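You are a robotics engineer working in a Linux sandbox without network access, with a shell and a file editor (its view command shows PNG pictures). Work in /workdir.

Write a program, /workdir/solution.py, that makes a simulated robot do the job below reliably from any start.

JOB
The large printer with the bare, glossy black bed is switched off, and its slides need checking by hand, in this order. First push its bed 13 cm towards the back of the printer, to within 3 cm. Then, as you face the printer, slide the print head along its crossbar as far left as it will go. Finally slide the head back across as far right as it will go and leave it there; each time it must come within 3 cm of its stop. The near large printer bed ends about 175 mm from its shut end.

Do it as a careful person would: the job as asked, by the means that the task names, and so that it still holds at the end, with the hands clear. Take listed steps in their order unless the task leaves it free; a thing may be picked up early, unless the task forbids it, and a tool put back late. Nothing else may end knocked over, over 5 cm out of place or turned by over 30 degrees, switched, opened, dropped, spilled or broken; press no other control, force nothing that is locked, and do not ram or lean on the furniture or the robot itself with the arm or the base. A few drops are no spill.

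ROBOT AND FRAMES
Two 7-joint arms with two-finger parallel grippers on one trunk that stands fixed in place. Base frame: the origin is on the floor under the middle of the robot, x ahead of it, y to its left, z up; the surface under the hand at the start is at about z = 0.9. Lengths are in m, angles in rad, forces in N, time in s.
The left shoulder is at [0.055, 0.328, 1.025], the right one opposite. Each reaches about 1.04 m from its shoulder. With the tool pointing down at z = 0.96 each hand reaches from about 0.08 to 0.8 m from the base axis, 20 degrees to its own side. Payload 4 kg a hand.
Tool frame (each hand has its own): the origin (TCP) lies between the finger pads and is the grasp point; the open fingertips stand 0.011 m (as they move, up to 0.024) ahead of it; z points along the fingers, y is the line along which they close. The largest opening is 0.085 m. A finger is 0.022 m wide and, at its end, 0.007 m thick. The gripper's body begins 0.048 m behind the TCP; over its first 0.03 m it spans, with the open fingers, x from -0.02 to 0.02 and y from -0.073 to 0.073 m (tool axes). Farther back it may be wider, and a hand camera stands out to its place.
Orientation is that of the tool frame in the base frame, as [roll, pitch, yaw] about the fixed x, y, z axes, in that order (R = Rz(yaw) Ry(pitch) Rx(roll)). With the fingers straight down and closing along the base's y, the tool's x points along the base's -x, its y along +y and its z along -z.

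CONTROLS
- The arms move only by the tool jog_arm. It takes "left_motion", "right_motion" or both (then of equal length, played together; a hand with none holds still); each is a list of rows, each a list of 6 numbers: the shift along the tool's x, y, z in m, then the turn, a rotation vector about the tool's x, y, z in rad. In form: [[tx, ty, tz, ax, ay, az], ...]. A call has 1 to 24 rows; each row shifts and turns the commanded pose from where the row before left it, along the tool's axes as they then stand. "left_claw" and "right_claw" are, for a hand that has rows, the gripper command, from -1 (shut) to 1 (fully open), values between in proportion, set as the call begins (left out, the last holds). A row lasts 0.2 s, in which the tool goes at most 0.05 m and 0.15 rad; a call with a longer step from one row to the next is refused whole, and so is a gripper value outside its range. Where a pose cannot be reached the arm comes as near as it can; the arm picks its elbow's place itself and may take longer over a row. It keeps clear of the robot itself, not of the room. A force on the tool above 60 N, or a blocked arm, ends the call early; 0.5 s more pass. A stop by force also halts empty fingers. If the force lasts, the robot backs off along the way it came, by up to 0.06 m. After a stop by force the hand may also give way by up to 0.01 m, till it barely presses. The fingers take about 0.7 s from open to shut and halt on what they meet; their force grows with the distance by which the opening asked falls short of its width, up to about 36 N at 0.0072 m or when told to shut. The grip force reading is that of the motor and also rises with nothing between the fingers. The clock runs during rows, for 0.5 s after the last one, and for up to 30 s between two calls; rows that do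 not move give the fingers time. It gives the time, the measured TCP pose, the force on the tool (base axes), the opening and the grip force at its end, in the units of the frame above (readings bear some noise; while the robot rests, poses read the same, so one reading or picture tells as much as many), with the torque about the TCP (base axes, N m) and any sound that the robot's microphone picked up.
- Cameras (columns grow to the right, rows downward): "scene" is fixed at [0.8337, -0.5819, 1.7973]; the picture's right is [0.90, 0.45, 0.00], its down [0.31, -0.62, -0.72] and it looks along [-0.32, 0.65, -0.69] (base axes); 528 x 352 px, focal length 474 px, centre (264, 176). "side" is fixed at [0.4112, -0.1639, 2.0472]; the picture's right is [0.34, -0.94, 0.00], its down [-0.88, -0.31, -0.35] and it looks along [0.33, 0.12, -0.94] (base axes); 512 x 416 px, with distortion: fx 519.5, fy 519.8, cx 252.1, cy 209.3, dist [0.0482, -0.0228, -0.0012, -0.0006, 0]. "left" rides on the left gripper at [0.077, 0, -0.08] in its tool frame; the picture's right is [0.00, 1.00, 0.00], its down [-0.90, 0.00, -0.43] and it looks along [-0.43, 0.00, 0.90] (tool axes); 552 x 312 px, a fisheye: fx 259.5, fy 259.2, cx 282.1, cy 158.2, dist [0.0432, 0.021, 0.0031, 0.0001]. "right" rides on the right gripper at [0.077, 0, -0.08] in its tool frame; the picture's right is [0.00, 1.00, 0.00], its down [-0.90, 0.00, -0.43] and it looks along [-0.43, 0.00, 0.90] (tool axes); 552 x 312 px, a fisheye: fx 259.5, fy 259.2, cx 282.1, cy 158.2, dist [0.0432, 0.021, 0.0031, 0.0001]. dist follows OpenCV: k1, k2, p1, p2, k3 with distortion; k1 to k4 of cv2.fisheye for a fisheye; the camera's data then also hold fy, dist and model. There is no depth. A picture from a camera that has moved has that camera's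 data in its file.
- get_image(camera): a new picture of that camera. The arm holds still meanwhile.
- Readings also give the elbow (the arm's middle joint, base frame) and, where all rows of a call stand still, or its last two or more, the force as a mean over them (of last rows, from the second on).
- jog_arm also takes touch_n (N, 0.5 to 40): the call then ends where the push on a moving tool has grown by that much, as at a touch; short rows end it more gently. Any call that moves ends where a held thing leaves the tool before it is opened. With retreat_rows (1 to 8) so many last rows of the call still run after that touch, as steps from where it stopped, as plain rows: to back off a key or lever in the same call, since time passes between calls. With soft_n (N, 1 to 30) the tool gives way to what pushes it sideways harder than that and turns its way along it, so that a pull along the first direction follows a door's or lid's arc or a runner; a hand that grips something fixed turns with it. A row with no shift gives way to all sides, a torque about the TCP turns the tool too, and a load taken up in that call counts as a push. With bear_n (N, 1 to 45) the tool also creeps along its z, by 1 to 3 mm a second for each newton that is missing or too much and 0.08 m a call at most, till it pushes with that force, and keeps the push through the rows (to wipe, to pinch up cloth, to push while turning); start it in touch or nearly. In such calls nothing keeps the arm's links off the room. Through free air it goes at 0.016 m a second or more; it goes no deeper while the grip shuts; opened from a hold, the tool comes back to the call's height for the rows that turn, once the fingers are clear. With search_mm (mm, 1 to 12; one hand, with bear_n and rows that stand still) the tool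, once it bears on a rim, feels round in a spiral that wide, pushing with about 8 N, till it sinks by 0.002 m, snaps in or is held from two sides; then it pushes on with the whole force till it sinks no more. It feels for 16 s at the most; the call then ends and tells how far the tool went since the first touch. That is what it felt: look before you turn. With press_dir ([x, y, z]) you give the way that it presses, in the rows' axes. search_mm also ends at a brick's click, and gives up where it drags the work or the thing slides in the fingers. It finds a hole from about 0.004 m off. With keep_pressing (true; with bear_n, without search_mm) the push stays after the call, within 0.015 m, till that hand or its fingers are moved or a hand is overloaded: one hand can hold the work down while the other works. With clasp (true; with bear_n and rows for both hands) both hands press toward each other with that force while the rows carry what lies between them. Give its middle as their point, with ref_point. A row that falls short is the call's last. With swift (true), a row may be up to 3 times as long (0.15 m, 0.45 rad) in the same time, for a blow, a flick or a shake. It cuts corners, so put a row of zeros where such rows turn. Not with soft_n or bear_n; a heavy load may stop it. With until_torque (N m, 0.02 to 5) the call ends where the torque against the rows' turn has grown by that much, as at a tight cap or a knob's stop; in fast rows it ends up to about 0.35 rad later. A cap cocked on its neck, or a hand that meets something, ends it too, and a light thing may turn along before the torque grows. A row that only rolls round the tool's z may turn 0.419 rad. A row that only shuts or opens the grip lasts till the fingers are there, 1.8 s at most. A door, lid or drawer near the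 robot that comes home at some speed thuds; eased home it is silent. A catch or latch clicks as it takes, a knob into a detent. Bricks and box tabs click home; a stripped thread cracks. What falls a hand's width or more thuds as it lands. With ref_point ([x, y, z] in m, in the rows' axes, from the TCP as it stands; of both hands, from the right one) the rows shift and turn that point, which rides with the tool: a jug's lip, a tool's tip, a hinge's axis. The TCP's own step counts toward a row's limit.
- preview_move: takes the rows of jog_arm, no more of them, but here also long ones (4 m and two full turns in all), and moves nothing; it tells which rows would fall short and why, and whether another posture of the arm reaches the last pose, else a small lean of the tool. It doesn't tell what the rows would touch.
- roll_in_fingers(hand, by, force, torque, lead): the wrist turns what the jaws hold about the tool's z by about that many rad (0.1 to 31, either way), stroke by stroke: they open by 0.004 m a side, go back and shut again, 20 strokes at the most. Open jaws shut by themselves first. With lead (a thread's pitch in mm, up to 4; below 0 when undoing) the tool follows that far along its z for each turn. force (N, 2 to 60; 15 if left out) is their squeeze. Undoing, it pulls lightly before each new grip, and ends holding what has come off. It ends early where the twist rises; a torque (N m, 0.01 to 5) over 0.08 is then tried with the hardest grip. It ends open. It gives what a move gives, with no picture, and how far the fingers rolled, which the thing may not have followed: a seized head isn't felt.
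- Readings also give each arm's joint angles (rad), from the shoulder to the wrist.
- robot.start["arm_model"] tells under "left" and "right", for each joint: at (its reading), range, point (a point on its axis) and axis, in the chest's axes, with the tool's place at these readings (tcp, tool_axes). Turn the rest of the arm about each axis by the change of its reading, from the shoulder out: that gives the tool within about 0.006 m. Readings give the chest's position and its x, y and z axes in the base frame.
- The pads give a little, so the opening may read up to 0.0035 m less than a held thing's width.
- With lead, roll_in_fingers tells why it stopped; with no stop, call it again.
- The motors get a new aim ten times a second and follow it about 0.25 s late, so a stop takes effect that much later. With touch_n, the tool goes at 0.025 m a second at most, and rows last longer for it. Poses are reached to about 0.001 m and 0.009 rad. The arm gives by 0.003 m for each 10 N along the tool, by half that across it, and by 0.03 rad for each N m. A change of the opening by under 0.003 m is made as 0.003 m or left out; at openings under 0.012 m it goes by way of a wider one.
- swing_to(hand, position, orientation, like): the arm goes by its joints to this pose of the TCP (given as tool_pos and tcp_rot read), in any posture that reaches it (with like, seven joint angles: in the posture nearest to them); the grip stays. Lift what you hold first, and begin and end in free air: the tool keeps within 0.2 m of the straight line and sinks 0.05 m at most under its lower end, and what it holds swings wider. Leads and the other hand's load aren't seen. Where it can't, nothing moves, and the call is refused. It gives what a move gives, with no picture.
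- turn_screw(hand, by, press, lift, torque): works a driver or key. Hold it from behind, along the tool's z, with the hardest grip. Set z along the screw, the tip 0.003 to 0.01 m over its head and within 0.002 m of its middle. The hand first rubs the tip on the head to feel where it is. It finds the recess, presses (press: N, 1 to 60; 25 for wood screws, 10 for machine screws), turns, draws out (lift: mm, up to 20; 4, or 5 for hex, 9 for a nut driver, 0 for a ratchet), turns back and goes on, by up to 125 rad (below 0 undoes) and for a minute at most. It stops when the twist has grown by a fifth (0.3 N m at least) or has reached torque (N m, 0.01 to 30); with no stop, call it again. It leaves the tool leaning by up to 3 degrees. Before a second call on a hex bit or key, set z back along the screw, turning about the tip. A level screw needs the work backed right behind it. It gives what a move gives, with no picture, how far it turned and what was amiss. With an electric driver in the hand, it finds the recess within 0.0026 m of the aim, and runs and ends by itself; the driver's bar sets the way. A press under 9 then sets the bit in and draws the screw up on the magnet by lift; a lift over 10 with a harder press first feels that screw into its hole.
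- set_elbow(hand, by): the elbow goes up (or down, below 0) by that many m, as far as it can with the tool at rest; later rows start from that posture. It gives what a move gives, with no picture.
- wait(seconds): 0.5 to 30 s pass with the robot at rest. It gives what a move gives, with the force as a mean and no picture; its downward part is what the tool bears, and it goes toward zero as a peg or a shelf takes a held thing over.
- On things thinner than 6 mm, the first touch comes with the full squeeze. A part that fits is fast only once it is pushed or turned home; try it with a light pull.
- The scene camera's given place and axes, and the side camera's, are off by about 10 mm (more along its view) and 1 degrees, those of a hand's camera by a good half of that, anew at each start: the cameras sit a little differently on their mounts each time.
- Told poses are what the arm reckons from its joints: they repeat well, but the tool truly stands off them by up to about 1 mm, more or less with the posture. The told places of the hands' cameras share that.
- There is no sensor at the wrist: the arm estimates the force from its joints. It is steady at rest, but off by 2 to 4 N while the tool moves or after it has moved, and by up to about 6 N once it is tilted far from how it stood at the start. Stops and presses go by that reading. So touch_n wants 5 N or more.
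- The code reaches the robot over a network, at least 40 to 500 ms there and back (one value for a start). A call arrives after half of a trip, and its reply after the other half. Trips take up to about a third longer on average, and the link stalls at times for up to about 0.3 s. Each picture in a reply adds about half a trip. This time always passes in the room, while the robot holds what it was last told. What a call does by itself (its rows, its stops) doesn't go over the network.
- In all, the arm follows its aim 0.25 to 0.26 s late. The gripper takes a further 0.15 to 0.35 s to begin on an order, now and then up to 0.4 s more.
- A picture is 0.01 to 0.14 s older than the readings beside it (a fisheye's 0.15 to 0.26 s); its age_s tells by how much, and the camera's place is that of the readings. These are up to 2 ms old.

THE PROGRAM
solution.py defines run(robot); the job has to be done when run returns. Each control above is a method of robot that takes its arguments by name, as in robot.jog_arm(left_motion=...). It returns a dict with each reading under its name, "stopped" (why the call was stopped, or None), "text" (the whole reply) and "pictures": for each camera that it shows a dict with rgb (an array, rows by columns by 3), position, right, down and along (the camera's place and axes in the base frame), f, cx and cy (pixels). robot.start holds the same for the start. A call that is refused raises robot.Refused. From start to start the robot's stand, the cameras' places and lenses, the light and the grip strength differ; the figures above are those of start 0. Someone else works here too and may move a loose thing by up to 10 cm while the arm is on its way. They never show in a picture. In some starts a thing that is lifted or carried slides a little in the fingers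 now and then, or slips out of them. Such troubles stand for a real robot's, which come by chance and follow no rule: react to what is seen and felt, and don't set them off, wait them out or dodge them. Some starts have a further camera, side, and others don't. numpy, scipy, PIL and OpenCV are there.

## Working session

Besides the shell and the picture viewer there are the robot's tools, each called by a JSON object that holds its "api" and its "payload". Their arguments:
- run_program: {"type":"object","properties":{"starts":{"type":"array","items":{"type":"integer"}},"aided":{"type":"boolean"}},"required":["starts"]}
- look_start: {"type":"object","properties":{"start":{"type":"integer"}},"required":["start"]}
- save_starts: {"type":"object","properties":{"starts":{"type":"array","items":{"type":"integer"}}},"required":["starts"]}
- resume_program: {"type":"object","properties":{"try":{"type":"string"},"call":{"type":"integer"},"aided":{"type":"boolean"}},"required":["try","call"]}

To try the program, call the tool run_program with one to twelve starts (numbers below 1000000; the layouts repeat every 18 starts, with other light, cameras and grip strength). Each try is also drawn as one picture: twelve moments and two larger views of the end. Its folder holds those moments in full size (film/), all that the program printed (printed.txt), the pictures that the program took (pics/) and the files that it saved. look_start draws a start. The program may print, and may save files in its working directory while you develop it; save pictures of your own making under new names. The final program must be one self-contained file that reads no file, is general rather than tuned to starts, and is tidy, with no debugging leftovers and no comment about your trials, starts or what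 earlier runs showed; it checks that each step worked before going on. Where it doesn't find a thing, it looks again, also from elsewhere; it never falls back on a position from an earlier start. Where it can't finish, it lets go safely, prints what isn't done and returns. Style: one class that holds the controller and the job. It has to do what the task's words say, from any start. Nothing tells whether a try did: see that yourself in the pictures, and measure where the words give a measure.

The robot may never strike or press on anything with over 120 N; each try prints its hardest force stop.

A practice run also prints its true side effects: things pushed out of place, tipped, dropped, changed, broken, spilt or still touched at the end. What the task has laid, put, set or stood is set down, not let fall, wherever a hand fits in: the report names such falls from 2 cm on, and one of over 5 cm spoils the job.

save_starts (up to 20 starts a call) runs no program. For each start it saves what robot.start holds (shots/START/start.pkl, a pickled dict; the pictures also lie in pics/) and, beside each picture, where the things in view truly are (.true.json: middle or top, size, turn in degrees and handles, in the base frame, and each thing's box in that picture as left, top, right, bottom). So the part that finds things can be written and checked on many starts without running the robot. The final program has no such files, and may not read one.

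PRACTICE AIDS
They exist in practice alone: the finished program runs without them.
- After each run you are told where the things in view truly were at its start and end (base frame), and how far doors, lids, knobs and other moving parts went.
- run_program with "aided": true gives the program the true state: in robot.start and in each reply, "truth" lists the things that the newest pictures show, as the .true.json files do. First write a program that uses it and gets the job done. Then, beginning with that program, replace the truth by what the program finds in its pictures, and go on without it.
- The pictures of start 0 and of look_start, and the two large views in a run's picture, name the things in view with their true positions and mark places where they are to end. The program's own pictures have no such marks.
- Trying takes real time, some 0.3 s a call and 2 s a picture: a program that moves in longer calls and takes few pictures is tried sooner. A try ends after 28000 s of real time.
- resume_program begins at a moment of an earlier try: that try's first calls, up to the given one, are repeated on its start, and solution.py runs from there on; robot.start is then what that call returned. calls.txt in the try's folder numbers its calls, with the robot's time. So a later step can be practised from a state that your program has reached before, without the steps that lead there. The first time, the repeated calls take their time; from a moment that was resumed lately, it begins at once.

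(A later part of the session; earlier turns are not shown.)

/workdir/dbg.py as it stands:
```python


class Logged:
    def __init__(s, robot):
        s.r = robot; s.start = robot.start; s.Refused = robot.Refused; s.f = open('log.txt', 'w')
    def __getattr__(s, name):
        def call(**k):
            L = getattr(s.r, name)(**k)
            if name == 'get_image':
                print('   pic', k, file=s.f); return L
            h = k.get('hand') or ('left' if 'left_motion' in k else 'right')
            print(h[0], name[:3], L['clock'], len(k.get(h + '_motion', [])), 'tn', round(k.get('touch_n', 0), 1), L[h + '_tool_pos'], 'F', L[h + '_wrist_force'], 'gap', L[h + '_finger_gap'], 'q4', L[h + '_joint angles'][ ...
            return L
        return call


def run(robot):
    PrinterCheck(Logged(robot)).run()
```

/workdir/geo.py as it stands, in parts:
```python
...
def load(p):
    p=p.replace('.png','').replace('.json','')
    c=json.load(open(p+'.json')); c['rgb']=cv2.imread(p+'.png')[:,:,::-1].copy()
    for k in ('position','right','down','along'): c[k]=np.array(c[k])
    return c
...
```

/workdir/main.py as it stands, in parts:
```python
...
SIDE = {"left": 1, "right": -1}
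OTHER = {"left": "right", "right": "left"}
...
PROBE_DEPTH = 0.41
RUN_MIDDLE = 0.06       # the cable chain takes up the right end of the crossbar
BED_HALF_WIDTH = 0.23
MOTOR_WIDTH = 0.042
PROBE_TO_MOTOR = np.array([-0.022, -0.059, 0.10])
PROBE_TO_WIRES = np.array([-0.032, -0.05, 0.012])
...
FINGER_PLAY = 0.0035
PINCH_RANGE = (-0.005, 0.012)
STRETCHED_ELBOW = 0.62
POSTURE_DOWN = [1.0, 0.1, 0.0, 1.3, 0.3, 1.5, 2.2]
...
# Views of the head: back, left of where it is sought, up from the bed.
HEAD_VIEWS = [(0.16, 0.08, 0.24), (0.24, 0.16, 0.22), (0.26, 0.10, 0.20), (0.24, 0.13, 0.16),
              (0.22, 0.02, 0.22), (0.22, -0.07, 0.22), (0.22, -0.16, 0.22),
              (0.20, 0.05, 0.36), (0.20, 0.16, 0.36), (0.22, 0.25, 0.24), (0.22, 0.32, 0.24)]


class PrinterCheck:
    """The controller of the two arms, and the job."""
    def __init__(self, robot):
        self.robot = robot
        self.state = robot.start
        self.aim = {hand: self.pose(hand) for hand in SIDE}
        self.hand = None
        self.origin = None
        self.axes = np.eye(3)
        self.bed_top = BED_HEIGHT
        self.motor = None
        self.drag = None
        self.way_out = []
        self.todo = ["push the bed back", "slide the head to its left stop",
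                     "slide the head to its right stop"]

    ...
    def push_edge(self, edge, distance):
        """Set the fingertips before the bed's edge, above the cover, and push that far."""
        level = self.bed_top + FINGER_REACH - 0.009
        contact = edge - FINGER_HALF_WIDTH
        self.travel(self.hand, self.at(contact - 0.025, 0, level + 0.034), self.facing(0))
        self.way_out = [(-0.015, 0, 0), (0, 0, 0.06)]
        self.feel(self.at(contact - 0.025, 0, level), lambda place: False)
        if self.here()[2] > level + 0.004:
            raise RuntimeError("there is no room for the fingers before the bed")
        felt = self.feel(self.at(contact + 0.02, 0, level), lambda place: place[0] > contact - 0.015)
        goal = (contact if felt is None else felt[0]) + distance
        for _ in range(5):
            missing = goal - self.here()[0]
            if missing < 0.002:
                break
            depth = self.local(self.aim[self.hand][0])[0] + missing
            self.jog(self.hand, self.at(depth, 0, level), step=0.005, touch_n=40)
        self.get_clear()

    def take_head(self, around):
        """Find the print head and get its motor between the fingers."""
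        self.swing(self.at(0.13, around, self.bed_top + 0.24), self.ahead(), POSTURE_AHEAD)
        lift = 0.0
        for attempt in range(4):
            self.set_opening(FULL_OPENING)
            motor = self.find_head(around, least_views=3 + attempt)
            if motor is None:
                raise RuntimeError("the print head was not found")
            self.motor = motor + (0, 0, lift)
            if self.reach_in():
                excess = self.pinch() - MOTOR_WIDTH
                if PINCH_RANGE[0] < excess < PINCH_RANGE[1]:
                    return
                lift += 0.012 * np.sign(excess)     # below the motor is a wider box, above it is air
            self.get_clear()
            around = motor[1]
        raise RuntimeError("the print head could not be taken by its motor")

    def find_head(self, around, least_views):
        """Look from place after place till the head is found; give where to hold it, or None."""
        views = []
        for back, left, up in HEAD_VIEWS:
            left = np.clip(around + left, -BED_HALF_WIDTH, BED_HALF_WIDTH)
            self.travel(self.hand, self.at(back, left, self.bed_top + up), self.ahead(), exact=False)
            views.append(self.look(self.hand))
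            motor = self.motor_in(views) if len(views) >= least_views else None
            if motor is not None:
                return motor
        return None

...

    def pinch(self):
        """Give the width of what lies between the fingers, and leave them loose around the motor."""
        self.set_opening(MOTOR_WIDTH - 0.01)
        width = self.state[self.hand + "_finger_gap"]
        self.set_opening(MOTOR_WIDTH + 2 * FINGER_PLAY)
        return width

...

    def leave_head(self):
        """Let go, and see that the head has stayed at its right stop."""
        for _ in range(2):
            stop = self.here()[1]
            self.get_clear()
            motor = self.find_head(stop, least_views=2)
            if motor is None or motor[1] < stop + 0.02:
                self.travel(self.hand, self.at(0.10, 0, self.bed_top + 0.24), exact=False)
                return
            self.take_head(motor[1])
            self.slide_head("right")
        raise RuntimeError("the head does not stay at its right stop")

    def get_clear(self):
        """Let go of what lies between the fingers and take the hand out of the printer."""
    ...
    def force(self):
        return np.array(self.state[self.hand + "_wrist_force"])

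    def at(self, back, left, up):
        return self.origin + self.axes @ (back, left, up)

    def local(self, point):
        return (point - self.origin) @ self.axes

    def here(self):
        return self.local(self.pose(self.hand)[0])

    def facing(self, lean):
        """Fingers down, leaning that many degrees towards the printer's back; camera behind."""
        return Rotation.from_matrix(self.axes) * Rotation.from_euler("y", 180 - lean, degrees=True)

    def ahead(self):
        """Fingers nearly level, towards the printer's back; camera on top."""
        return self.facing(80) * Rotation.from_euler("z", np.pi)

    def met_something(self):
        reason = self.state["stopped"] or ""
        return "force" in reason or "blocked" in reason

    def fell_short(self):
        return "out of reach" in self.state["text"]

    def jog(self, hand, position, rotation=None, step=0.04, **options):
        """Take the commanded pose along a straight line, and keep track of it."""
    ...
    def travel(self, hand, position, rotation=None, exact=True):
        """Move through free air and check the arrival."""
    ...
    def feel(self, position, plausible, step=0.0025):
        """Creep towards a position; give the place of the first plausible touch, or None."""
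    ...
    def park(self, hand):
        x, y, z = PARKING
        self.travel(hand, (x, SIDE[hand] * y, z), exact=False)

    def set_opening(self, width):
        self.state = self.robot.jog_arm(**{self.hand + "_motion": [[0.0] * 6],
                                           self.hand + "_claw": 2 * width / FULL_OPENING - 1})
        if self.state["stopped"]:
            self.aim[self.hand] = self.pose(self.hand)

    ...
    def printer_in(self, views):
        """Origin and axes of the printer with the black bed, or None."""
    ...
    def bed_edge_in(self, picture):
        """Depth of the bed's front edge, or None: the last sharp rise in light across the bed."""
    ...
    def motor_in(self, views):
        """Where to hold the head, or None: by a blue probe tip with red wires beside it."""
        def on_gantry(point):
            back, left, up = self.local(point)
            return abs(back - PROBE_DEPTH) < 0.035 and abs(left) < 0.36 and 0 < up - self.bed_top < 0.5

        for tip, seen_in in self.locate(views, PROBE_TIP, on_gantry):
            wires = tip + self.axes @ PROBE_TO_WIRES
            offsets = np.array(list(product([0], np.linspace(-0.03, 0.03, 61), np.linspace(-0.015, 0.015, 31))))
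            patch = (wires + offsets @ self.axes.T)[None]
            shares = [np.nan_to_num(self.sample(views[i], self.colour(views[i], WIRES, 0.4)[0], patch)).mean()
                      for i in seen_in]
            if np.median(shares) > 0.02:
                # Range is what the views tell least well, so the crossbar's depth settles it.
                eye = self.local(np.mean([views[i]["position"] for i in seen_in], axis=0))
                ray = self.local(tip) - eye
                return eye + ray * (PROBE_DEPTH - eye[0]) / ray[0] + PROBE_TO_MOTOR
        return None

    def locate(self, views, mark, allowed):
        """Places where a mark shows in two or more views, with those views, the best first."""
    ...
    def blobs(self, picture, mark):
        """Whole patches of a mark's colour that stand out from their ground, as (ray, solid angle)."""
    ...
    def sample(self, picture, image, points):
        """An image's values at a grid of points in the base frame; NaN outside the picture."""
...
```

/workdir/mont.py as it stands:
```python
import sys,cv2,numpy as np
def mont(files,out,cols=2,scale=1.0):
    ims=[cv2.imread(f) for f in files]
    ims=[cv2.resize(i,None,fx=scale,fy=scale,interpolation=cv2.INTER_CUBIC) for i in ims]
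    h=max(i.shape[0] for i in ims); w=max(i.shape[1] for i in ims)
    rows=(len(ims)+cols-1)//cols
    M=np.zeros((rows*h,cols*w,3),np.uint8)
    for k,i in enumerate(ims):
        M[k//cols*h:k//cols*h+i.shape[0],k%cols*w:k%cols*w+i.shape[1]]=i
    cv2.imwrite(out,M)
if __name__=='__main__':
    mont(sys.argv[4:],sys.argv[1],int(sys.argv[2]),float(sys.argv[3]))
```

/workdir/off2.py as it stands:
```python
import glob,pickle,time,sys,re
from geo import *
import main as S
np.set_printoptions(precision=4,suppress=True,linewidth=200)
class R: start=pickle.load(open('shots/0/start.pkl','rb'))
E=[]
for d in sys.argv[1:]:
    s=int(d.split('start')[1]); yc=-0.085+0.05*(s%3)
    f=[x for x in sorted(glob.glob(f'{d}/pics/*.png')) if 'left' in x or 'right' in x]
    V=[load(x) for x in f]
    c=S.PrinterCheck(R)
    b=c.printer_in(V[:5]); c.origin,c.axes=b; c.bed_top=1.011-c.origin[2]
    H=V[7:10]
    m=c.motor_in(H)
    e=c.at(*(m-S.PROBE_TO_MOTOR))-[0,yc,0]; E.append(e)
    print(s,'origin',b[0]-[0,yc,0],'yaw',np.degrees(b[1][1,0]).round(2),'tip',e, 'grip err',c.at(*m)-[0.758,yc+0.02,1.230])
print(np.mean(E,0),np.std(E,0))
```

```bash
cd /workdir && cat runs/008_start24/log.txt | cut -c1-140; python3 off2.py runs/008_start2[15678]
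```

```text
l jog 1.7 5 tn 0 [0.36, 0.2403, 1.2596] F [-2.0, 1.0, 1.4] gap 0.0852 q4 1.227  
   pic {'camera': 'left'}
r jog 3.4 5 tn 0 [0.3602, -0.2405, 1.2609] F [-0.4, 0.6, -1.0] gap 0.0852 q4 1.22  
   pic {'camera': 'right'}
l jog 5.3 6 tn 0 [0.3303, 0.4201, 1.2192] F [0.0, 0.7, 0.8] gap 0.0852 q4 1.443  
r swi 20.9 0 tn 0 [0.3827, -0.0853, 1.2194] F [-0.4, 2.1, -0.4] gap 0.0852 q4 1.304  
r jog 21.7 1 tn 0 [0.3823, -0.0861, 1.2197] F [0.4, 1.9, 1.4] gap 0.0852 q4 1.314  
   pic {'camera': 'right'}
r jog 23.9 1 tn 0 [0.3822, -0.0856, 1.2193] F [-0.8, 2.7, 0.7] gap 0.0 q4 1.312  
r jog 25.2 4 tn 0 [0.3603, -0.0851, 1.1062] F [0.5, 2.7, 0.7] gap 0.0 q4 1.843  
   pic {'camera': 'right'}
r jog 26.9 5 tn 0 [0.4346, -0.0862, 1.0645] F [-0.9, 2.4, 0.1] gap 0.0 q4 1.389  
r jog 30.4 24 tn 6 [0.4344, -0.0868, 1.0359] F [-2.3, 0.6, 0.6] gap 0.0 q4 1.464  hand): the force on the tool change 
r jog 31.1 1 tn 0 [0.4347, -0.0858, 1.0614] F [-1.3, 1.2, -0.8] gap 0.0 q4 1.4  
r jog 32.3 3 tn 0 [0.3456, -0.0852, 1.0607] F [-0.9, 1.0, 0.0] gap 0.0 q4 1.623  
r jog 35.7 14 tn 6 [0.3462, -0.0845, 1.027] F [-1.3, 0.4, 0.1] gap 0.0 q4 1.702  
r jog 40.0 19 tn 6 [0.388, -0.0854, 1.0267] F [-6.9, 0.9, 0.7] gap 0.0 q4 1.602  
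r jog 45.2 23 tn 40 [0.4998, -0.0854, 1.0268] F [-10.5, 0.5, 1.4] gap 0.0 q4 1.269  
r jog 46.2 2 tn 0 [0.4846, -0.0857, 1.0264] F [-0.6, 1.8, -0.6] gap 0.0 q4 1.333  
r jog 47.5 4 tn 0 [0.4845, -0.0854, 1.0862] F [-1.1, 1.7, -0.3] gap 0.0 q4 1.173  
r jog 49.1 5 tn 0 [0.4822, -0.0862, 1.1117] F [-0.5, 2.3, 0.2] gap 0.0 q4 1.632  
   pic {'camera': 'right'}
r jog 50.9 5 tn 0 [0.4615, -0.0858, 1.0613] F [-1.4, 0.5, 0.2] gap 0.0 q4 1.323  
r jog 54.3 14 tn 6 [0.4621, -0.0868, 1.0267] F [-1.1, 1.4, 0.4] gap 0.0 q4 1.408  
r jog 58.5 18 tn 6 [0.4996, -0.0866, 1.0272] F [-2.3, 0.7, -0.2] gap 0.0 q4 1.279  hand): the force on the tool change 
r jog 59.8 4 tn 40 [0.5102, -0.0866, 1.0274] F [-10.4, 0.2, 2.0] gap 0.0 q4 1.23  
r jog 60.6 1 tn 40 [0.5146, -0.0864, 1.0276] F [-10.4, -1.1, 0.7] gap 0.0 q4 1.213  
r jog 61.6 2 tn 0 [0.4995, -0.0871, 1.0277] F [-0.9, 0.1, 0.4] gap 0.0 q4 1.292  
r jog 63.1 5 tn 0 [0.4989, -0.088, 1.0882] F [-1.5, 0.6, 0.0] gap 0.0 q4 1.126  
r jog 64.7 5 tn 0 [0.4824, -0.0859, 1.1117] F [1.2, 3.1, -1.0] gap 0.0 q4 1.632  
   pic {'camera': 'right'}
r jog 66.4 5 tn 0 [0.4818, -0.0869, 1.2521] F [0.5, 2.4, 0.7] gap 0.0 q4 1.468  
r swi 79.1 0 tn 0 [0.491, -0.0868, 1.2522] F [0.7, 3.6, 0.7] gap 0.0 q4 2.037  
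r jog 79.8 1 tn 0 [0.4912, -0.0866, 1.252] F [0.7, 3.7, 0.7] gap 0.0 q4 2.037  
r jog 81.4 1 tn 0 [0.4914, -0.0864, 1.2515] F [0.1, 3.3, 0.7] gap 0.0852 q4 2.028  
r jog 82.7 3 tn 0 [0.5223, -0.006, 1.2518] F [0.2, 3.8, 0.9] gap 0.0852 q4 1.806  
   pic {'camera': 'right'}
r jog 84.2 4 tn 0 [0.6031, 0.0719, 1.2323] F [0.3, 4.5, 1.0] gap 0.0852 q4 1.51  
   pic {'camera': 'right'}
r jog 85.2 2 tn 0 [0.623, 0.0118, 1.2128] F [-0.2, 4.1, 0.2] gap 0.0852 q4 1.691  
   pic {'camera': 'right'}
r jog 86.6 3 tn 0 [0.6491, -0.06, 1.255] F [-0.4, 4.4, 1.1] gap 0.0852 q4 1.712  
r jog 87.6 2 tn 0 [0.7097, -0.0603, 1.2559] F [1.0, 3.8, 2.5] gap 0.0852 q4 1.564  
r jog 90.3 11 tn 6 [0.7499, -0.0606, 1.2553] F [0.7, 4.1, 1.0] gap 0.0852 q4 1.456  
r jog 91.9 1 tn 0 [0.75, -0.0642, 1.2556] F [-2.7, 1.3, 1.3] gap 0.042 q4 1.459  
r jog 93.1 1 tn 0 [0.7494, -0.0607, 1.2557] F [0.3, 2.9, 1.5] gap 0.0489 q4 1.461  
r jog 95.6 10 tn 22.0 [0.7512, -0.0263, 1.2558] F [-1.8, -2.8, 1.2] gap 0.0495 q4 1.368  
r jog 98.2 10 tn 15.0 [0.7523, 0.0135, 1.256] F [-1.0, -1.8, 0.4] gap 0.0495 q4 1.264  
r jog 100.8 10 tn 15.0 [0.7527, 0.054, 1.2563] F [-2.2, -2.3, 0.0] gap 0.0495 q4 1.138  
r jog 103.3 10 tn 14.5 [0.752, 0.0987, 1.2565] F [0.4, 1.4, 4.3] gap 0.0489 q4 0.997  
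r jog 105.9 10 tn 15.5 [0.7523, 0.1396, 1.2549] F [-0.1, 4.6, 1.0] gap 0.0489 q4 0.82  
r jog 108.4 10 tn 18.7 [0.7526, 0.1799, 1.255] F [-0.5, 3.3, -0.8] gap 0.0489 q4 0.588  
r jog 109.8 1 tn 0 [0.7535, 0.1792, 1.2548] F [-0.4, 2.6, 0.1] gap 0.0852 q4 0.59  
r jog 112.2 9 tn 0 [0.6245, 0.1815, 1.2544] F [0.5, 4.1, 1.4] gap 0.0852 q4 1.019  
r jog 114.3 4 tn 0 [0.4939, 0.1824, 1.2521] F [0.2, 4.2, 0.9] gap 0.0852 q4 1.234  
r jog 119.2 18 tn 0 [0.33, -0.4206, 1.2191] F [1.0, 5.0, 0.9] gap 0.0852 q4 2.457  
l swi 125.9 0 tn 0 [0.4943, 0.1825, 1.2518] F [2.5, 1.6, 4.2] gap 0.0852 q4 2.217  
l jog 126.7 1 tn 0 [0.4943, 0.1826, 1.2519] F [2.4, 1.7, 4.2] gap 0.0852 q4 2.217  
l jog 127.4 1 tn 0 [0.4943, 0.1826, 1.2518] F [2.4, 1.7, 4.2] gap 0.0852 q4 2.217  
l jog 128.5 2 tn 0 [0.5233, 0.1432, 1.2514] F [2.2, 2.3, 3.3] gap 0.0852 q4 2.122  
   pic {'camera': 'left'}
l jog 129.7 3 tn 0 [0.6041, 0.1429, 1.2327] F [2.6, 0.8, 3.5] gap 0.0852 q4 2.028  
   pic {'camera': 'left'}
l jog 130.6 1 tn 0 [0.6236, 0.1426, 1.2117] F [1.7, 0.2, 3.9] gap 0.0852 q4 2.028  
   pic {'camera': 'left'}
l jog 131.8 2 tn 0 [0.6043, 0.141, 1.1724] F [1.9, 1.1, 3.6] gap 0.0852 q4 2.149  
   pic {'camera': 'left'}
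l jog 133.1 2 tn 0 [0.5829, 0.143, 1.2315] F [2.4, 1.9, 4.2] gap 0.0852 q4 2.07  
   pic {'camera': 'left'}
l jog 134.2 1 tn 0 [0.5842, 0.1124, 1.2318] F [2.5, 2.1, 3.5] gap 0.0852 q4 2.018  
   pic {'camera': 'left'}
l jog 135.7 3 tn 0 [0.5822, 0.0209, 1.2316] F [0.9, 0.8, 3.8] gap 0.0852 q4 1.819  
   pic {'camera': 'left'}
l jog 138.1 6 tn 0 [0.5647, 0.1443, 1.3727] F [2.6, 1.9, 1.8] gap 0.0852 q4 1.728  
   pic {'camera': 'left'}
l jog 139.6 1 tn 0 [0.5639, 0.1424, 1.3718] F [3.3, 2.0, 2.0] gap 0.0852 q4 1.73  
   pic {'camera': 'left'}
l jog 141.8 4 tn 0 [0.584, 0.1424, 1.2522] F [2.6, 0.9, 2.7] gap 0.0852 q4 2.019  
   pic {'camera': 'left'}
l jog 143.9 3 tn 0 [0.6514, 0.0662, 1.2351] F [4.3, 2.4, 3.3] gap 0.0852 q4 1.787  
l jog 144.9 2 tn 0 [0.7107, 0.067, 1.236] F [1.7, 0.8, 4.8] gap 0.0852 q4 1.642  
l jog 147.4 10 tn 6 [0.7502, 0.0668, 1.2351] F [-0.3, 0.1, 3.7] gap 0.0852 q4 1.534  
l jog 149.2 1 tn 0 [0.7473, 0.0587, 1.2352] F [0.6, -3.8, 3.3] gap 0.042 q4 1.534  
l jog 151.1 1 tn 0 [0.7473, 0.0587, 1.2352] F [2.6, 1.8, 2.7] gap 0.0489 q4 1.534  
l jog 153.7 10 tn 17.0 [0.7486, 0.0988, 1.2347] F [-2.0, -7.1, 3.0] gap 0.0495 q4 1.606  
l jog 156.2 10 tn 8.1 [0.7488, 0.1383, 1.2348] F [-1.2, -7.8, 2.6] gap 0.0495 q4 1.665  
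l jog 157.5 10 tn 7.4 [0.7496, 0.1387, 1.2349] F [1.2, -3.1, 3.0] gap 0.0492 q4 1.663 and): the force on the tool changed  
l jog 159.8 17 tn 16.1 [0.751, 0.1388, 1.235] F [1.3, -2.1, 2.9] gap 0.0492 q4 1.658 and): the force on the tool changed  
l jog 160.8 1 tn 0 [0.7527, 0.1375, 1.2365] F [1.1, 1.0, 3.9] gap 0.0489 q4 1.646  
l jog 162.1 1 tn 0 [0.7517, 0.1351, 1.2358] F [1.7, -2.7, 3.3] gap 0.042 q4 1.648  
l jog 163.2 1 tn 0 [0.7525, 0.1374, 1.2359] F [2.1, 1.8, 1.7] gap 0.0489 q4 1.644  
l jog 166.0 11 tn 17.0 [0.7527, 0.1033, 1.2359] F [0.1, 8.1, 1.6] gap 0.0495 q4 1.58  
l jog 168.8 11 tn 10.7 [0.7528, 0.0637, 1.2357] F [0.9, 8.5, 4.4] gap 0.0495 q4 1.503  
l jog 171.6 11 tn 10.3 [0.7532, 0.0238, 1.2357] F [0.1, 5.9, 2.4] gap 0.0495 q4 1.412  
l jog 174.3 11 tn 12.9 [0.7536, -0.0161, 1.2359] F [-0.2, 6.1, 3.5] gap 0.0495 q4 1.309  
l jog 177.1 11 tn 12.7 [0.7541, -0.0558, 1.2357] F [1.0, 8.5, 4.2] gap 0.0495 q4 1.19  
l jog 179.7 10 tn 10.3 [0.7544, -0.0962, 1.2358] F [0.7, 8.3, 2.6] gap 0.0495 q4 1.049  
l jog 182.4 11 tn 10.5 [0.7548, -0.1356, 1.2358] F [2.6, 7.2, 3.2] gap 0.0495 q4 0.883  
l jog 185.0 10 tn 11.6 [0.7552, -0.176, 1.2358] F [2.0, 7.3, 3.5] gap 0.0495 q4 0.667  
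l jog 186.9 10 tn 11.5 [0.7553, -0.1887, 1.235] F [2.4, 5.4, 3.9] gap 0.0489 q4 0.567 and): the force on the tool changed  
l jog 188.1 1 tn 0 [0.754, -0.1905, 1.2342] F [2.4, -0.1, 0.8] gap 0.0852 q4 0.597  
l jog 191.2 9 tn 0 [0.6214, -0.1896, 1.2329] F [2.9, 0.6, 3.8] gap 0.0852 q4 1.051  
l jog 193.5 4 tn 0 [0.4915, -0.1847, 1.2522] F [3.4, 0.4, 3.4] gap 0.0849 q4 1.225  
l jog 197.7 18 tn 0 [0.3291, 0.4213, 1.2204] F [3.2, -0.1, 2.2] gap 0.0852 q4 2.459  
r swi 201.1 0 tn 0 [0.4901, -0.1854, 1.2526] F [-0.4, 3.7, 1.6] gap 0.0852 q4 2.213  
r jog 201.8 1 tn 0 [0.4903, -0.1854, 1.2516] F [-0.6, 4.1, 1.4] gap 0.0852 q4 2.217  
r jog 202.6 1 tn 0 [0.4903, -0.1854, 1.2516] F [-0.6, 4.1, 1.6] gap 0.0852 q4 2.217  
r jog 204.5 3 tn 0 [0.5209, -0.1079, 1.2514] F [-0.3, 3.9, 0.3] gap 0.0852 q4 2.053  
   pic {'camera': 'right'}
r jog 206.2 4 tn 0 [0.6023, -0.0266, 1.2326] F [1.2, 3.6, 0.7] gap 0.0852 q4 1.787  
   pic {'camera': 'right'}
r jog 208.0 2 tn 0 [0.6211, -0.0858, 1.2116] F [0.6, 3.1, 1.6] gap 0.0852 q4 1.922  
   pic {'camera': 'right'}
r jog 210.3 4 tn 0 [0.6484, -0.179, 1.2544] F [-0.1, 4.2, 0.2] gap 0.0852 q4 1.925  
r jog 211.3 2 tn 0 [0.7083, -0.1779, 1.2548] F [-0.3, 5.0, 1.5] gap 0.0852 q4 1.775  
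r jog 214.6 10 tn 6 [0.7481, -0.1786, 1.2558] F [0.7, 4.2, -0.2] gap 0.0852 q4 1.667  
r jog 215.9 1 tn 0 [0.7475, -0.1788, 1.2561] F [-0.4, 4.5, 0.7] gap 0.0321 q4 1.669  
r jog 217.1 1 tn 0 [0.7479, -0.1796, 1.2557] F [0.9, 3.2, 2.5] gap 0.0489 q4 1.67  
r jog 218.3 1 tn 0 [0.748, -0.1796, 1.2557] F [0.0, 3.6, 1.5] gap 0.0849 q4 1.667  
r jog 220.6 9 tn 0 [0.6167, -0.1778, 1.2568] F [1.2, 3.7, 1.2] gap 0.0849 q4 1.986  
r jog 221.4 1 tn 0 [0.6169, -0.1779, 1.2569] F [1.0, 3.7, 1.1] gap 0.0849 q4 1.984  
r jog 222.8 4 tn 0 [0.5211, -0.0972, 1.2519] F [0.4, 3.8, 0.8] gap 0.0849 q4 2.023  
   pic {'camera': 'right'}
r jog 224.2 4 tn 0 [0.6028, -0.0174, 1.2318] F [-0.8, 4.3, 2.5] gap 0.0852 q4 1.766  
   pic {'camera': 'right'}
r jog 225.3 2 tn 0 [0.621, -0.0778, 1.2119] F [0.1, 4.4, 1.2] gap 0.0849 q4 1.908  
   pic {'camera': 'right'}
r jog 226.4 2 tn 0 [0.6023, -0.0475, 1.1722] F [0.3, 4.7, 0.9] gap 0.0849 q4 1.944  
   pic {'camera': 'right'}
r jog 228.1 5 tn 0 [0.6485, -0.1768, 1.2409] F [0.5, 3.5, -0.2] gap 0.0849 q4 1.951  
r jog 229.1 2 tn 0 [0.7086, -0.1782, 1.2416] F [-0.8, 4.1, 1.2] gap 0.0852 q4 1.801  
r jog 231.7 10 tn 6 [0.7477, -0.1787, 1.2408] F [0.1, 4.0, 0.9] gap 0.0849 q4 1.696  
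r jog 233.4 1 tn 0 [0.7477, -0.1836, 1.2415] F [-2.8, -0.4, 0.3] gap 0.042 q4 1.698  
r jog 235.0 1 tn 0 [0.7477, -0.1836, 1.2416] F [-0.3, 4.5, 0.4] gap 0.0489 q4 1.698  
r jog 237.3 10 tn 17.0 [0.7472, -0.1882, 1.241] F [-0.6, 6.7, 0.6] gap 0.0489 q4 1.712 hand): the force on the tool changed 
r jog 239.9 17 tn 18.8 [0.7476, -0.1886, 1.2409] F [0.8, 8.2, 0.3] gap 0.0489 q4 1.716  hand): the force on the tool change 
r jog 240.7 1 tn 0 [0.7485, -0.1869, 1.2417] F [-0.1, 4.8, 0.3] gap 0.0489 q4 1.709  
r jog 242.1 1 tn 0 [0.7481, -0.1849, 1.241] F [-1.3, 5.9, 1.0] gap 0.042 q4 1.71  
r jog 244.1 1 tn 0 [0.7481, -0.1851, 1.241] F [0.5, 3.9, 0.9] gap 0.0489 q4 1.709  
r jog 245.5 1 tn 0 [0.7481, -0.185, 1.241] F [0.4, 3.9, 1.0] gap 0.0852 q4 1.709  
r jog 247.8 9 tn 0 [0.618, -0.1844, 1.2403] F [0.0, 2.8, 1.2] gap 0.0852 q4 2.037  
r jog 249.4 4 tn 0 [0.5219, -0.1028, 1.2525] F [0.7, 3.7, 0.7] gap 0.0852 q4 2.026  
   pic {'camera': 'right'}
r jog 250.8 4 tn 0 [0.6025, -0.0232, 1.2325] F [0.3, 2.9, 1.6] gap 0.0852 q4 1.768  
   pic {'camera': 'right'}
r jog 252.7 5 tn 0 [0.4612, -0.0879, 1.2511] F [0.7, 4.3, 0.3] gap 0.0852 q4 2.07  
21 origin [ 0.3747 -0.0019  0.9602] yaw 0.96 tip [0.7833 0.0841 1.1257] grip err [ 0.0043  0.0048 -0.0043]
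25 origin [0.3649 0.0006 0.9648] yaw -0.11 tip [0.775  0.0862 1.1439] grip err [-0.0051  0.0073  0.0139]
26 origin [ 0.3704 -0.0003  0.9639] yaw -0.43 tip [0.7811 0.0848 1.1302] grip err [0.0006 0.006  0.0002]
27 origin [ 0.3647 -0.0026  0.9631] yaw -0.41 tip [0.7753 0.0819 1.1426] grip err [-0.0051  0.0031  0.0126]
28 origin [0.3638 0.0004 0.9615] yaw -0.07 tip [0.7739 0.0824 1.1425] grip err [-0.0062  0.0034  0.0125]
[0.7777 0.0839 1.137 ] [0.0037 0.0016 0.0075]
```

```bash
cd /workdir && cat > off3.py <<'E'
import glob,pickle,time,sys,re
from geo import *
import main as S
np.set_printoptions(precision=4,suppress=True,linewidth=200)
class R: start=pickle.load(open('shots/0/start.pkl','rb'))
E=[]
for d in sys.argv[1:]:
    s=int(d.split('start')[1]); yc=-0.085+0.05*(s%3)
    f=[x for x in sorted(glob.glob(f'{d}/pics/*.png')) if 'left' in x or 'right' in x]
    V=[load(x) for x in f]
    c=S.PrinterCheck(R)
    b=c.printer_in(V[:5]); c.origin,c.axes=b; c.bed_top=1.011-c.origin[2]
    k=8 if s==24 else 7
    H=V[k:k+3]
    t=c.locate(H,S.PROBE_TIP,lambda p:abs(p[0]-0.78)<0.04 and 1.05<p[2]<1.3)[0][0]-[0,yc,0]
    e=c.bed_edge_in(V[5])+c.origin[0]-0.399
    row=np.r_[b[0][0]-0.3685,b[0][2]-0.964,e,t-[0.78,0.08,1.13]]*1000; E.append(row)
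    print(s,row.round(1))
E=np.array(E);print(E.mean(0),E.std(0));print(np.corrcoef(E.T).round(2))
E
python3 off3.py runs/005_start* runs/007_start2[23] runs/008_start*
```

```text
1 [  1.6  -2.    1.1  11.6 220.8 125.6]
13 [ 1.1  5.5 -0.4 -9.8  0.3  7.1]
2 [-0.1  0.2  2.4 -2.4 -6.4  4.6]
3 [ -0.5  -0.4  -1.   14.7 222.8 127.2]
22 [ 1.2 -3.6 -2.3  8.   0.7 -1.4]
23 [ 2.8 -3.7  5.3  4.  -4.5 -7. ]
21 [ 6.2 -3.8  5.7  5.9  3.8 -6.2]
24 [ -7.2  -4.6 -15.7  16.2   0.3   9.7]
25 [ -3.6   0.8 -10.1  11.    4.5   2.7]
26 [ 1.9 -0.1  4.4  4.1  4.5 -2. ]
27 [-3.8 -0.9 -9.3  4.5  1.   6.2]
28 [-4.7 -2.5 -8.2  3.4  1.2  5.8]
[-0.419  -1.247  -2.3357  5.9417 37.399  22.686 ] [ 3.5945  2.6779  6.6523  6.9282 82.5202 46.6547]
[[ 1.    0.03  0.94 -0.31  0.12  0.03]
 [ 0.03  1.    0.09 -0.62  0.01  0.05]
 [ 0.94  0.09  1.   -0.39  0.15  0.08]
 [-0.31 -0.62 -0.39  1.    0.48  0.46]
 [ 0.12  0.01  0.15  0.48  1.    0.99]
 [ 0.03  0.05  0.08  0.46  0.99  1.  ]]
```

```bash
cd /workdir && ls runs/008_start24/pics/*left.png | tr '\n' ' '; python3 - <<'E'
import glob,pickle
from geo import *
import main as S
np.set_printoptions(precision=3,suppress=True,linewidth=200)
class R: start=pickle.load(open('shots/0/start.pkl','rb'))
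f=sorted(glob.glob('runs/008_start24/pics/*left.png'))[2:]
c=S.PrinterCheck(R)
tip=np.array([0.78,0.0587+0.059,1.13])
for x in f:
    v=load(x); B=c.blobs(v,S.PROBE_TIP)
    out=[]
    for r,a in B:
        d=tip-v['position']; reach=d@r; m=np.linalg.norm(d-reach*r)
        if m<0.03: out.append((round(m,4),round(a*reach**2*1e4,2)))
    print(x,len(B),out)
import os
os.system('python3 mont.py v/l24.png 3 1.1 '+' '.join(f[:9]))
E
```

```text
runs/008_start24/pics/000_left.png runs/008_start24/pics/002_left.png runs/008_start24/pics/078_left.png runs/008_start24/pics/080_left.png runs/008_start24/pics/082_left.png runs/008_start24/pics/084_left.png runs/008_start24/pics/087_left.png runs/008_start24/pics/089_left.png runs/008_start24/pics/091_left.png runs/008_start24/pics/093_left.png runs/008_start24/pics/095_left.png runs/008_start24/pics/098_left.png runs/008_start24/pics/078_left.png 29 [(np.float64(0.0073), np.float64(0.75))]
runs/008_start24/pics/080_left.png 28 [(np.float64(0.0057), np.float64(0.64))]
runs/008_start24/pics/082_left.png 16 [(np.float64(0.0069), np.float64(0.67))]
runs/008_start24/pics/084_left.png 20 [(np.float64(0.0058), np.float64(0.63))]
runs/008_start24/pics/087_left.png 25 [(np.float64(0.0071), np.float64(0.79))]
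runs/008_start24/pics/089_left.png 28 [(np.float64(0.0057), np.float64(0.76))]
runs/008_start24/pics/091_left.png 23 []
runs/008_start24/pics/093_left.png 29 []
runs/008_start24/pics/095_left.png 28 []
runs/008_start24/pics/098_left.png 28 [(np.float64(0.0084), np.float64(0.81))]
```

View /workdir/v/l24.png

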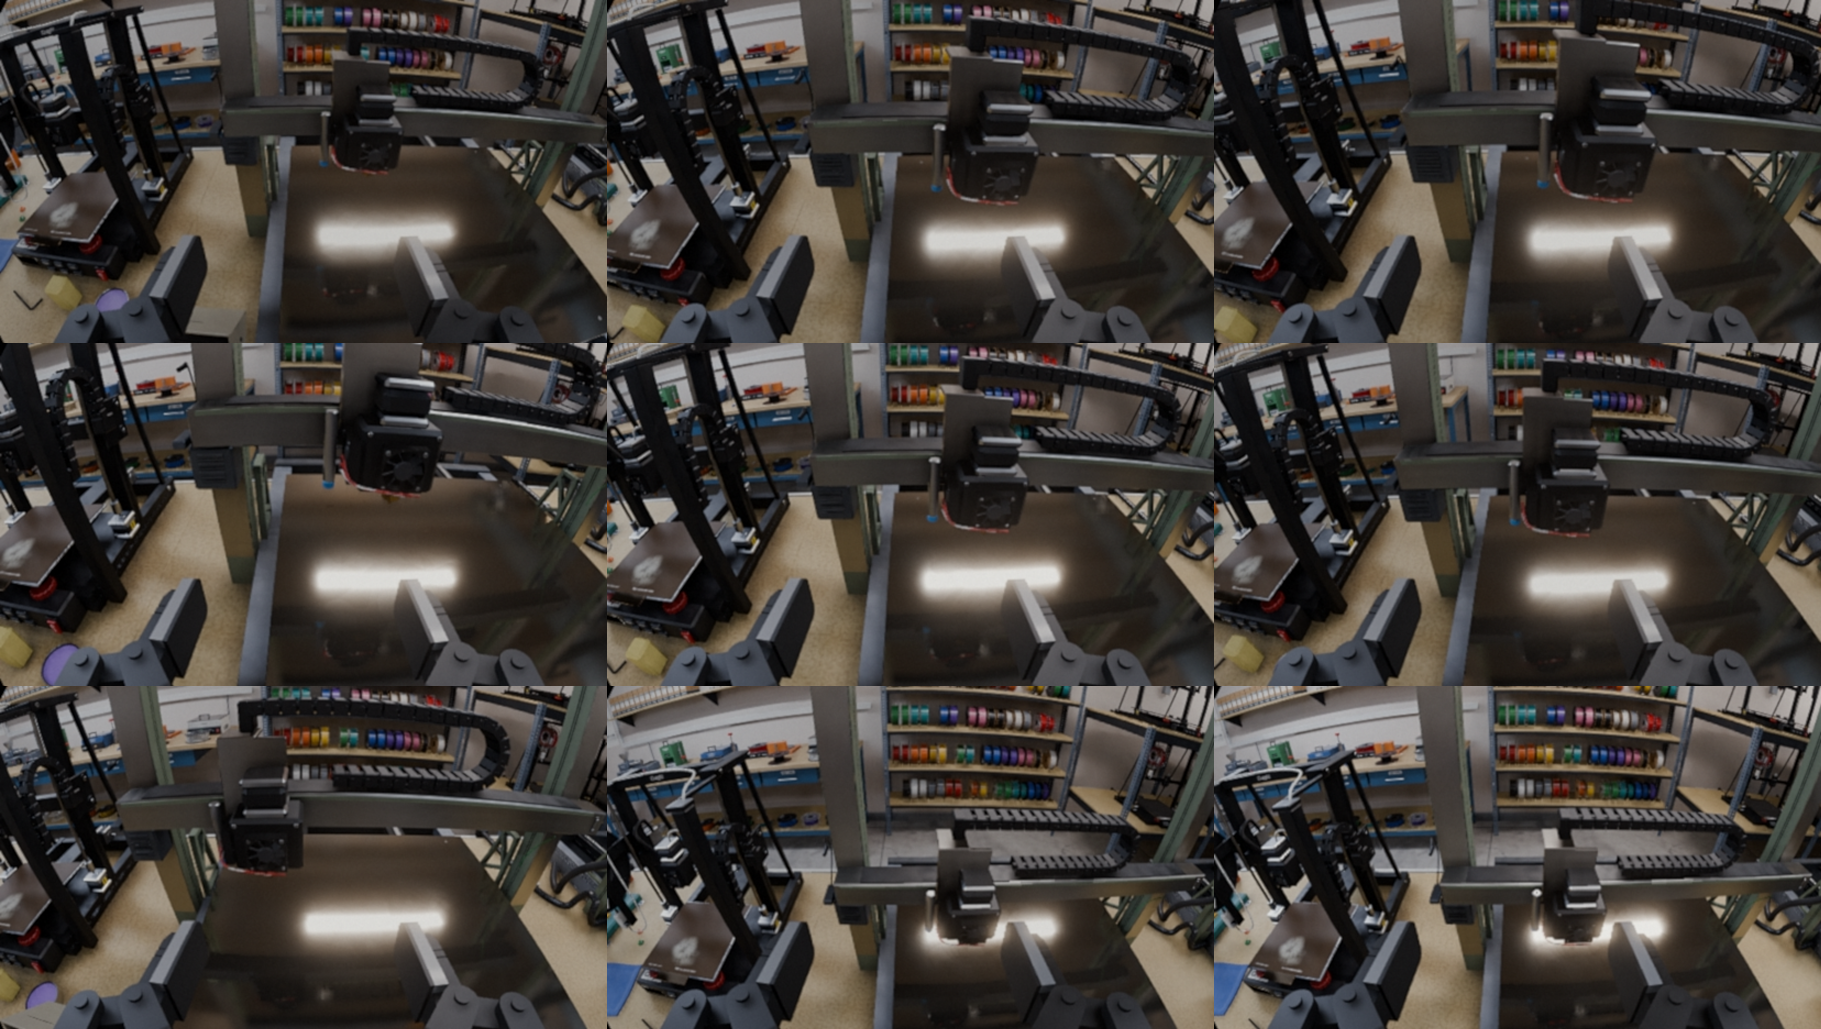

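```bash
cd /workdir && python3 - <<'E'
import glob,os
F=[]
for d in sorted(glob.glob('runs/008_start*')):
    f=[x for x in sorted(glob.glob(f'{d}/pics/*.png')) if 'left' in x or 'right' in x]
    F+=f[5:7]
os.system('python3 mont.py v/edges.png 4 0.8 '+' '.join(F))
E
```

```text
(no output)
```

View /workdir/v/edges.png

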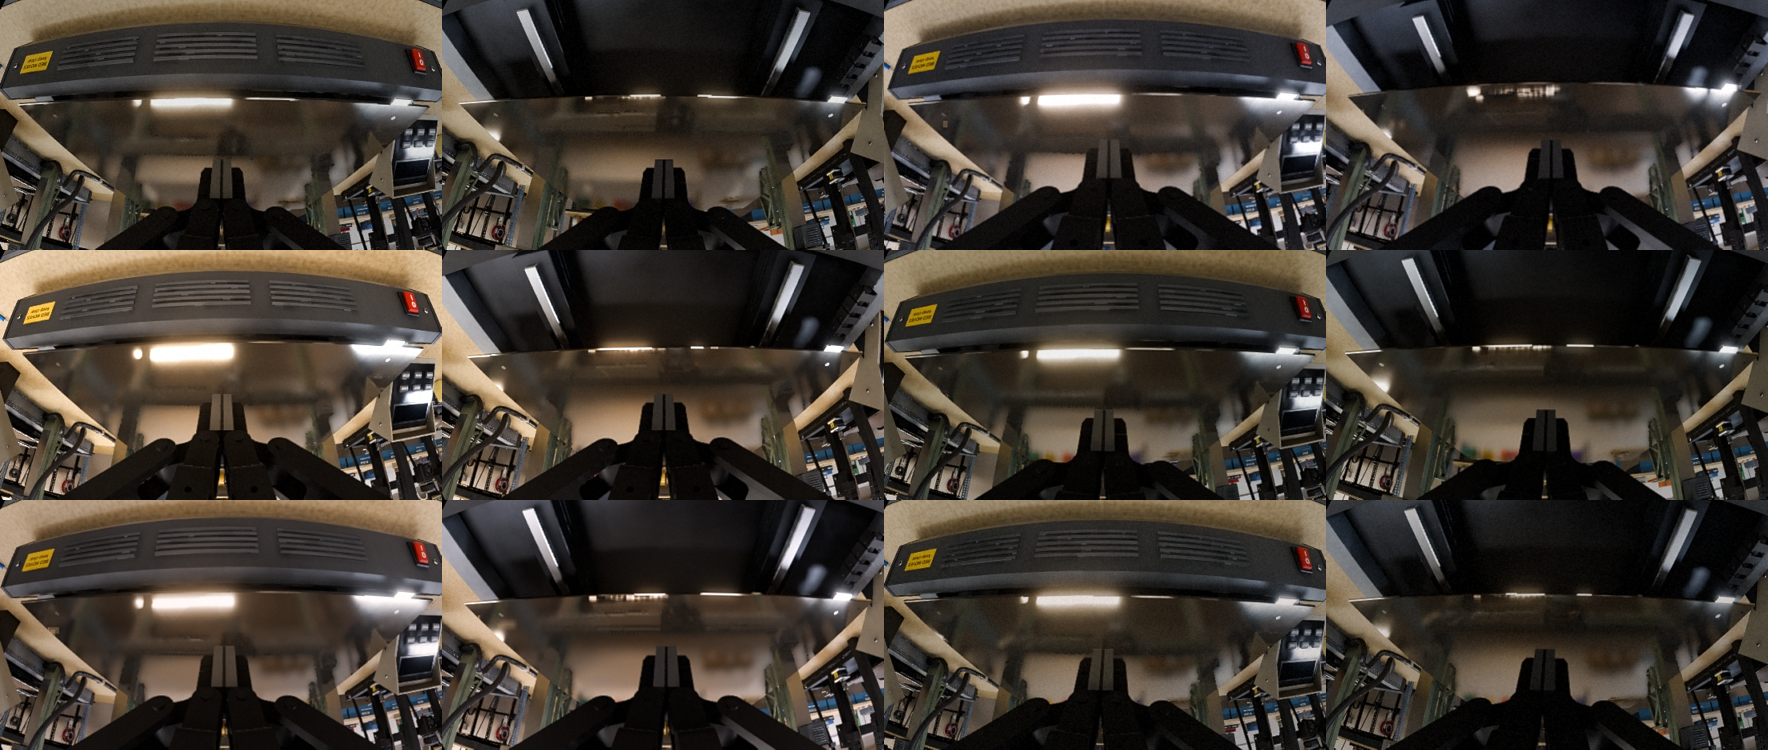

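```bash
cd /workdir && cat > off4.py <<'E'
import glob,pickle,time,sys,re,cv2
from geo import *
import main as S
np.set_printoptions(precision=2,suppress=True,linewidth=200)
class R: start=pickle.load(open('shots/0/start.pkl','rb'))
def prof(self,picture):
        depths = np.arange(-0.03, 0.30, 0.001)
        depth, left = np.meshgrid(depths, np.linspace(-0.16, 0.16, 65), indexing="ij")
        light = np.log(cv2.cvtColor(picture["rgb"], cv2.COLOR_RGB2GRAY) + 8.0)
        rises = []
        for slant in np.linspace(-0.05, 0.05, 11):
            places = np.stack([depth + slant * left, left, np.full_like(left, self.bed_top)], -1)
            values = self.sample(picture, light, self.origin + places @ self.axes.T)
            values = cv2.GaussianBlur(values, (1, 3), 0)
            rises.append(np.percentile(np.nan_to_num(values[6:] - values[:-6]), 35, axis=1))
        return depths[3:-3],max(rises, key=np.max)
for d in sys.argv[1:]:
    s=int(d.split('start')[1]); yc=-0.085+0.05*(s%3)
    f=[x for x in sorted(glob.glob(f'{d}/pics/*.png')) if 'left' in x or 'right' in x]
    V=[load(x) for x in f[:7]]
    c=S.PrinterCheck(R)
    b=c.printer_in(V[:5]); c.origin,c.axes=b; c.bed_top=1.011-c.origin[2]
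    out=[]
    for v in V[5:7]:
        e=c.bed_edge_in(v); D,r=prof(c,v)
        out+=[e*1000,r[abs(D-e)<0.004].max(),r[D<e-0.008].max(),r[D>e+0.010].max()]
    print(s,np.array(out))
E
python3 off4.py runs/005_start* runs/007_start2[23] runs/008_start*
```

```text
1 [ 30.     0.67   0.35   0.14 159.     1.02   0.     0.08]
13 [ 29.     0.9    0.28   0.09 160.     1.16   0.     0.09]
2 [ 33.     0.81   0.35   0.09 162.     1.09   0.01   0.09]
3 [ 30.     0.79   0.4    0.15 161.     0.89   0.     0.07]
22 [ 27.     0.97   0.35   0.11 158.     0.89   0.01   0.09]
23 [ 33.     1.06   0.53   0.14 163.     1.06   0.01   0.09]
21 [ 30.     0.91   0.37   0.05 160.     1.06   0.     0.08]
24 [ 22.     0.7    0.49   0.09 136.     1.11   0.     0.1 ]
25 [ 24.     0.71   0.29   0.08 155.     0.91   0.01   0.1 ]
26 [ 33.     0.83   0.41   0.16 162.     1.15   0.03   0.09]
27 [ 25.     0.68   0.36   0.04 154.     1.08   0.     0.07]
28 [ 27.     0.74   0.43   0.12 157.     0.94   0.     0.1 ]
```

```bash
cd /workdir && python3 - <<'E'
s=open('main.py').read()
def rep(a,b):
    global s
    assert s.count(a)==1,(s.count(a),a)
    s=s.replace(a,b)
rep('''                # Range is what the views tell least well, so the crossbar's depth settles it.
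                eye = self.local(np.mean([views[i]["position"] for i in seen_in], axis=0))
                ray = self.local(tip) - eye
                return eye + ray * (PROBE_DEPTH - eye[0]) / ray[0] + PROBE_TO_MOTOR
''','''                back, left, up = self.local(tip)
                return np.array([(back + PROBE_DEPTH) / 2, left, up]) + PROBE_TO_MOTOR
''')
rep("BED_HALF_WIDTH = 0.23\n","CROSSBAR_HALF_LENGTH = 0.30\n")
rep("np.clip(around + left, -BED_HALF_WIDTH, BED_HALF_WIDTH)","min(around + left, CROSSBAR_HALF_LENGTH + 0.04)")
rep("PROBE_TO_MOTOR = np.array([-0.022, -0.059, 0.10])","PROBE_TO_MOTOR = np.array([-0.024, -0.06, 0.10])")
rep('''HEAD_VIEWS = [(0.16, 0.08, 0.24), (0.24, 0.16, 0.22), (0.26, 0.10, 0.20), (0.24, 0.13, 0.16),
              (0.22, 0.02, 0.22), (0.22, -0.07, 0.22), (0.22, -0.16, 0.22),
              (0.20, 0.05, 0.36), (0.20, 0.16, 0.36), (0.22, 0.25, 0.24), (0.22, 0.32, 0.24)]
''','''HEAD_VIEWS = [(0.16, 0.08, 0.24), (0.24, 0.16, 0.22), (0.26, 0.10, 0.20), (0.24, 0.04, 0.17),
              (0.22, -0.02, 0.22), (0.22, -0.09, 0.22), (0.22, -0.16, 0.22),
              (0.20, 0.05, 0.32), (0.20, 0.16, 0.32), (0.22, 0.25, 0.24), (0.22, 0.32, 0.24)]
''')
rep("left = min(around + left, CROSSBAR_HALF_LENGTH + 0.04)","left = np.clip(around + left, -CROSSBAR_HALF_LENGTH, CROSSBAR_HALF_LENGTH + 0.04)")
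rep("        self.drag = None\n","        self.drags = []\n")
rep('''        self.travel(self.hand, self.at(contact - 0.025, 0, level + 0.034), self.facing(0))
''','''        self.travel(self.hand, self.at(contact - 0.035, 0, level + 0.034), self.facing(0))
''')
rep("self.feel(self.at(contact - 0.025, 0, level), lambda place: False)","self.feel(self.at(contact - 0.035, 0, level), lambda place: False)")
rep("felt = self.feel(self.at(contact + 0.02, 0, level), lambda place: place[0] > contact - 0.015)",
    "felt = self.feel(self.at(contact + 0.035, 0, level), lambda place: place[0] > contact - 0.025)")
rep('''                excess = self.pinch() - MOTOR_WIDTH
                if PINCH_RANGE[0] < excess < PINCH_RANGE[1]:
                    return
                lift += 0.012 * np.sign(excess)     # below the motor is a wider box, above it is air
''','''                misfit = self.pinch_misfit()
                if not misfit and self.settle_on_motor():
                    return
                lift += 0.012 * misfit
''')
a=s.index("    def pinch(self):"); b=s.index("    def leave_head(self):")
s=s[:a]+'''    def pinch_misfit(self):
        """Pinch, then loosen.  0 on the motor, 1 on the wider fan box below it, -1 on air."""
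        self.set_opening(MOTOR_WIDTH - 0.01)
        width = self.state[self.hand + "_finger_gap"]
        self.set_opening(MOTOR_WIDTH + 2 * FINGER_PLAY)
        return int(width > MOTOR_WIDTH + 0.012) - int(width < MOTOR_WIDTH - 0.005)

    def settle_on_motor(self):
        """Take the motor's height by a light touch on the fan box; tell whether it is then held."""
        depth, left, height = self.motor[0], self.here()[1], self.motor[2]
        felt = self.feel(self.at(depth, left, height - 0.045), lambda place: True)
        if felt is not None:
            self.motor[2] = min(felt[2] + BOX_CLEARANCE, height + 0.008)
        self.travel(self.hand, self.at(depth, left, self.motor[2]))
        return not self.pinch_misfit()

    def slide_head(self, way):
        """Slide the head to its stop; change hands where the arm's reach ends before it."""
        for _ in range(4):
            at_stop = self.slide_on(SIDE[way])
            held = not self.pinch_misfit()
            around = self.here()[1]
            if at_stop and held:
                print(f"The head is at its {way} stop, {around * 1000:+.0f} mm from the middle.")
                return
            self.get_clear()
            if held:
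                self.travel(self.hand, self.at(0.13, around, self.bed_top + 0.24), exact=False)
                self.park(self.hand)
                self.hand = OTHER[self.hand]
            self.take_head(around if held else 0.0)
        raise RuntimeError(f"the head did not reach its {way} stop")

    def slide_on(self, sign):
        """Push the head along the crossbar.  True at its stop, False where reach or bar end.

        It is at the stop once a push well above its running drag, made from a standstill,
        takes it no farther.
        """
        depth, _, height = self.motor
        direction = sign * self.axes[:, 1]
        rest = self.force()
        extra, stalled = 15.0, False
        for _ in range(40):
            before = self.here()[1]
            if (self.state[self.hand + "_joint angles"][3] < STRETCHED_ELBOW
                    or sign * before > CROSSBAR_HALF_LENGTH - MOTOR_WIDTH):
                return False
            limit = min(np.median(self.drags or [7.0]) + extra, 52)
            push = (rest - self.force()) @ direction
            left = self.local(self.aim[self.hand][0])[1] + sign * 0.04
            self.jog(self.hand, self.at(depth, left, height), self.ahead(),
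                     step=0.0025 if stalled else 0.004, touch_n=float(np.clip(limit - push, 5, 40)))
            gone = sign * (self.here()[1] - before)
            if self.fell_short():
                return False
            if not self.state["stopped"] and gone > 0.03:
                self.drags.append(max(2.0, (rest - self.force()) @ direction))
                extra = 15.0
            if gone > 0.006:
                stalled = False
            elif self.met_something() or not self.state["stopped"]:
                if (stalled and self.drags) or limit > 45:
                    slack = max(self.state[self.hand + "_finger_gap"] - MOTOR_WIDTH, 0) / 2
                    self.jog(self.hand, self.at(depth, self.here()[1] - sign * slack, height))
                    return True
                stalled = True
                extra += 4 if self.drags else 8
        raise RuntimeError("the head's stop was not felt")

'''+s[b:]
rep("PINCH_RANGE = (-0.005, 0.012)\n","BOX_CLEARANCE = 0.016\n")
open('main.py','w').write(s)
E
cat main.py dbg.py > solution.py; python3 -c "import solution"
```

```text
(no output)
```

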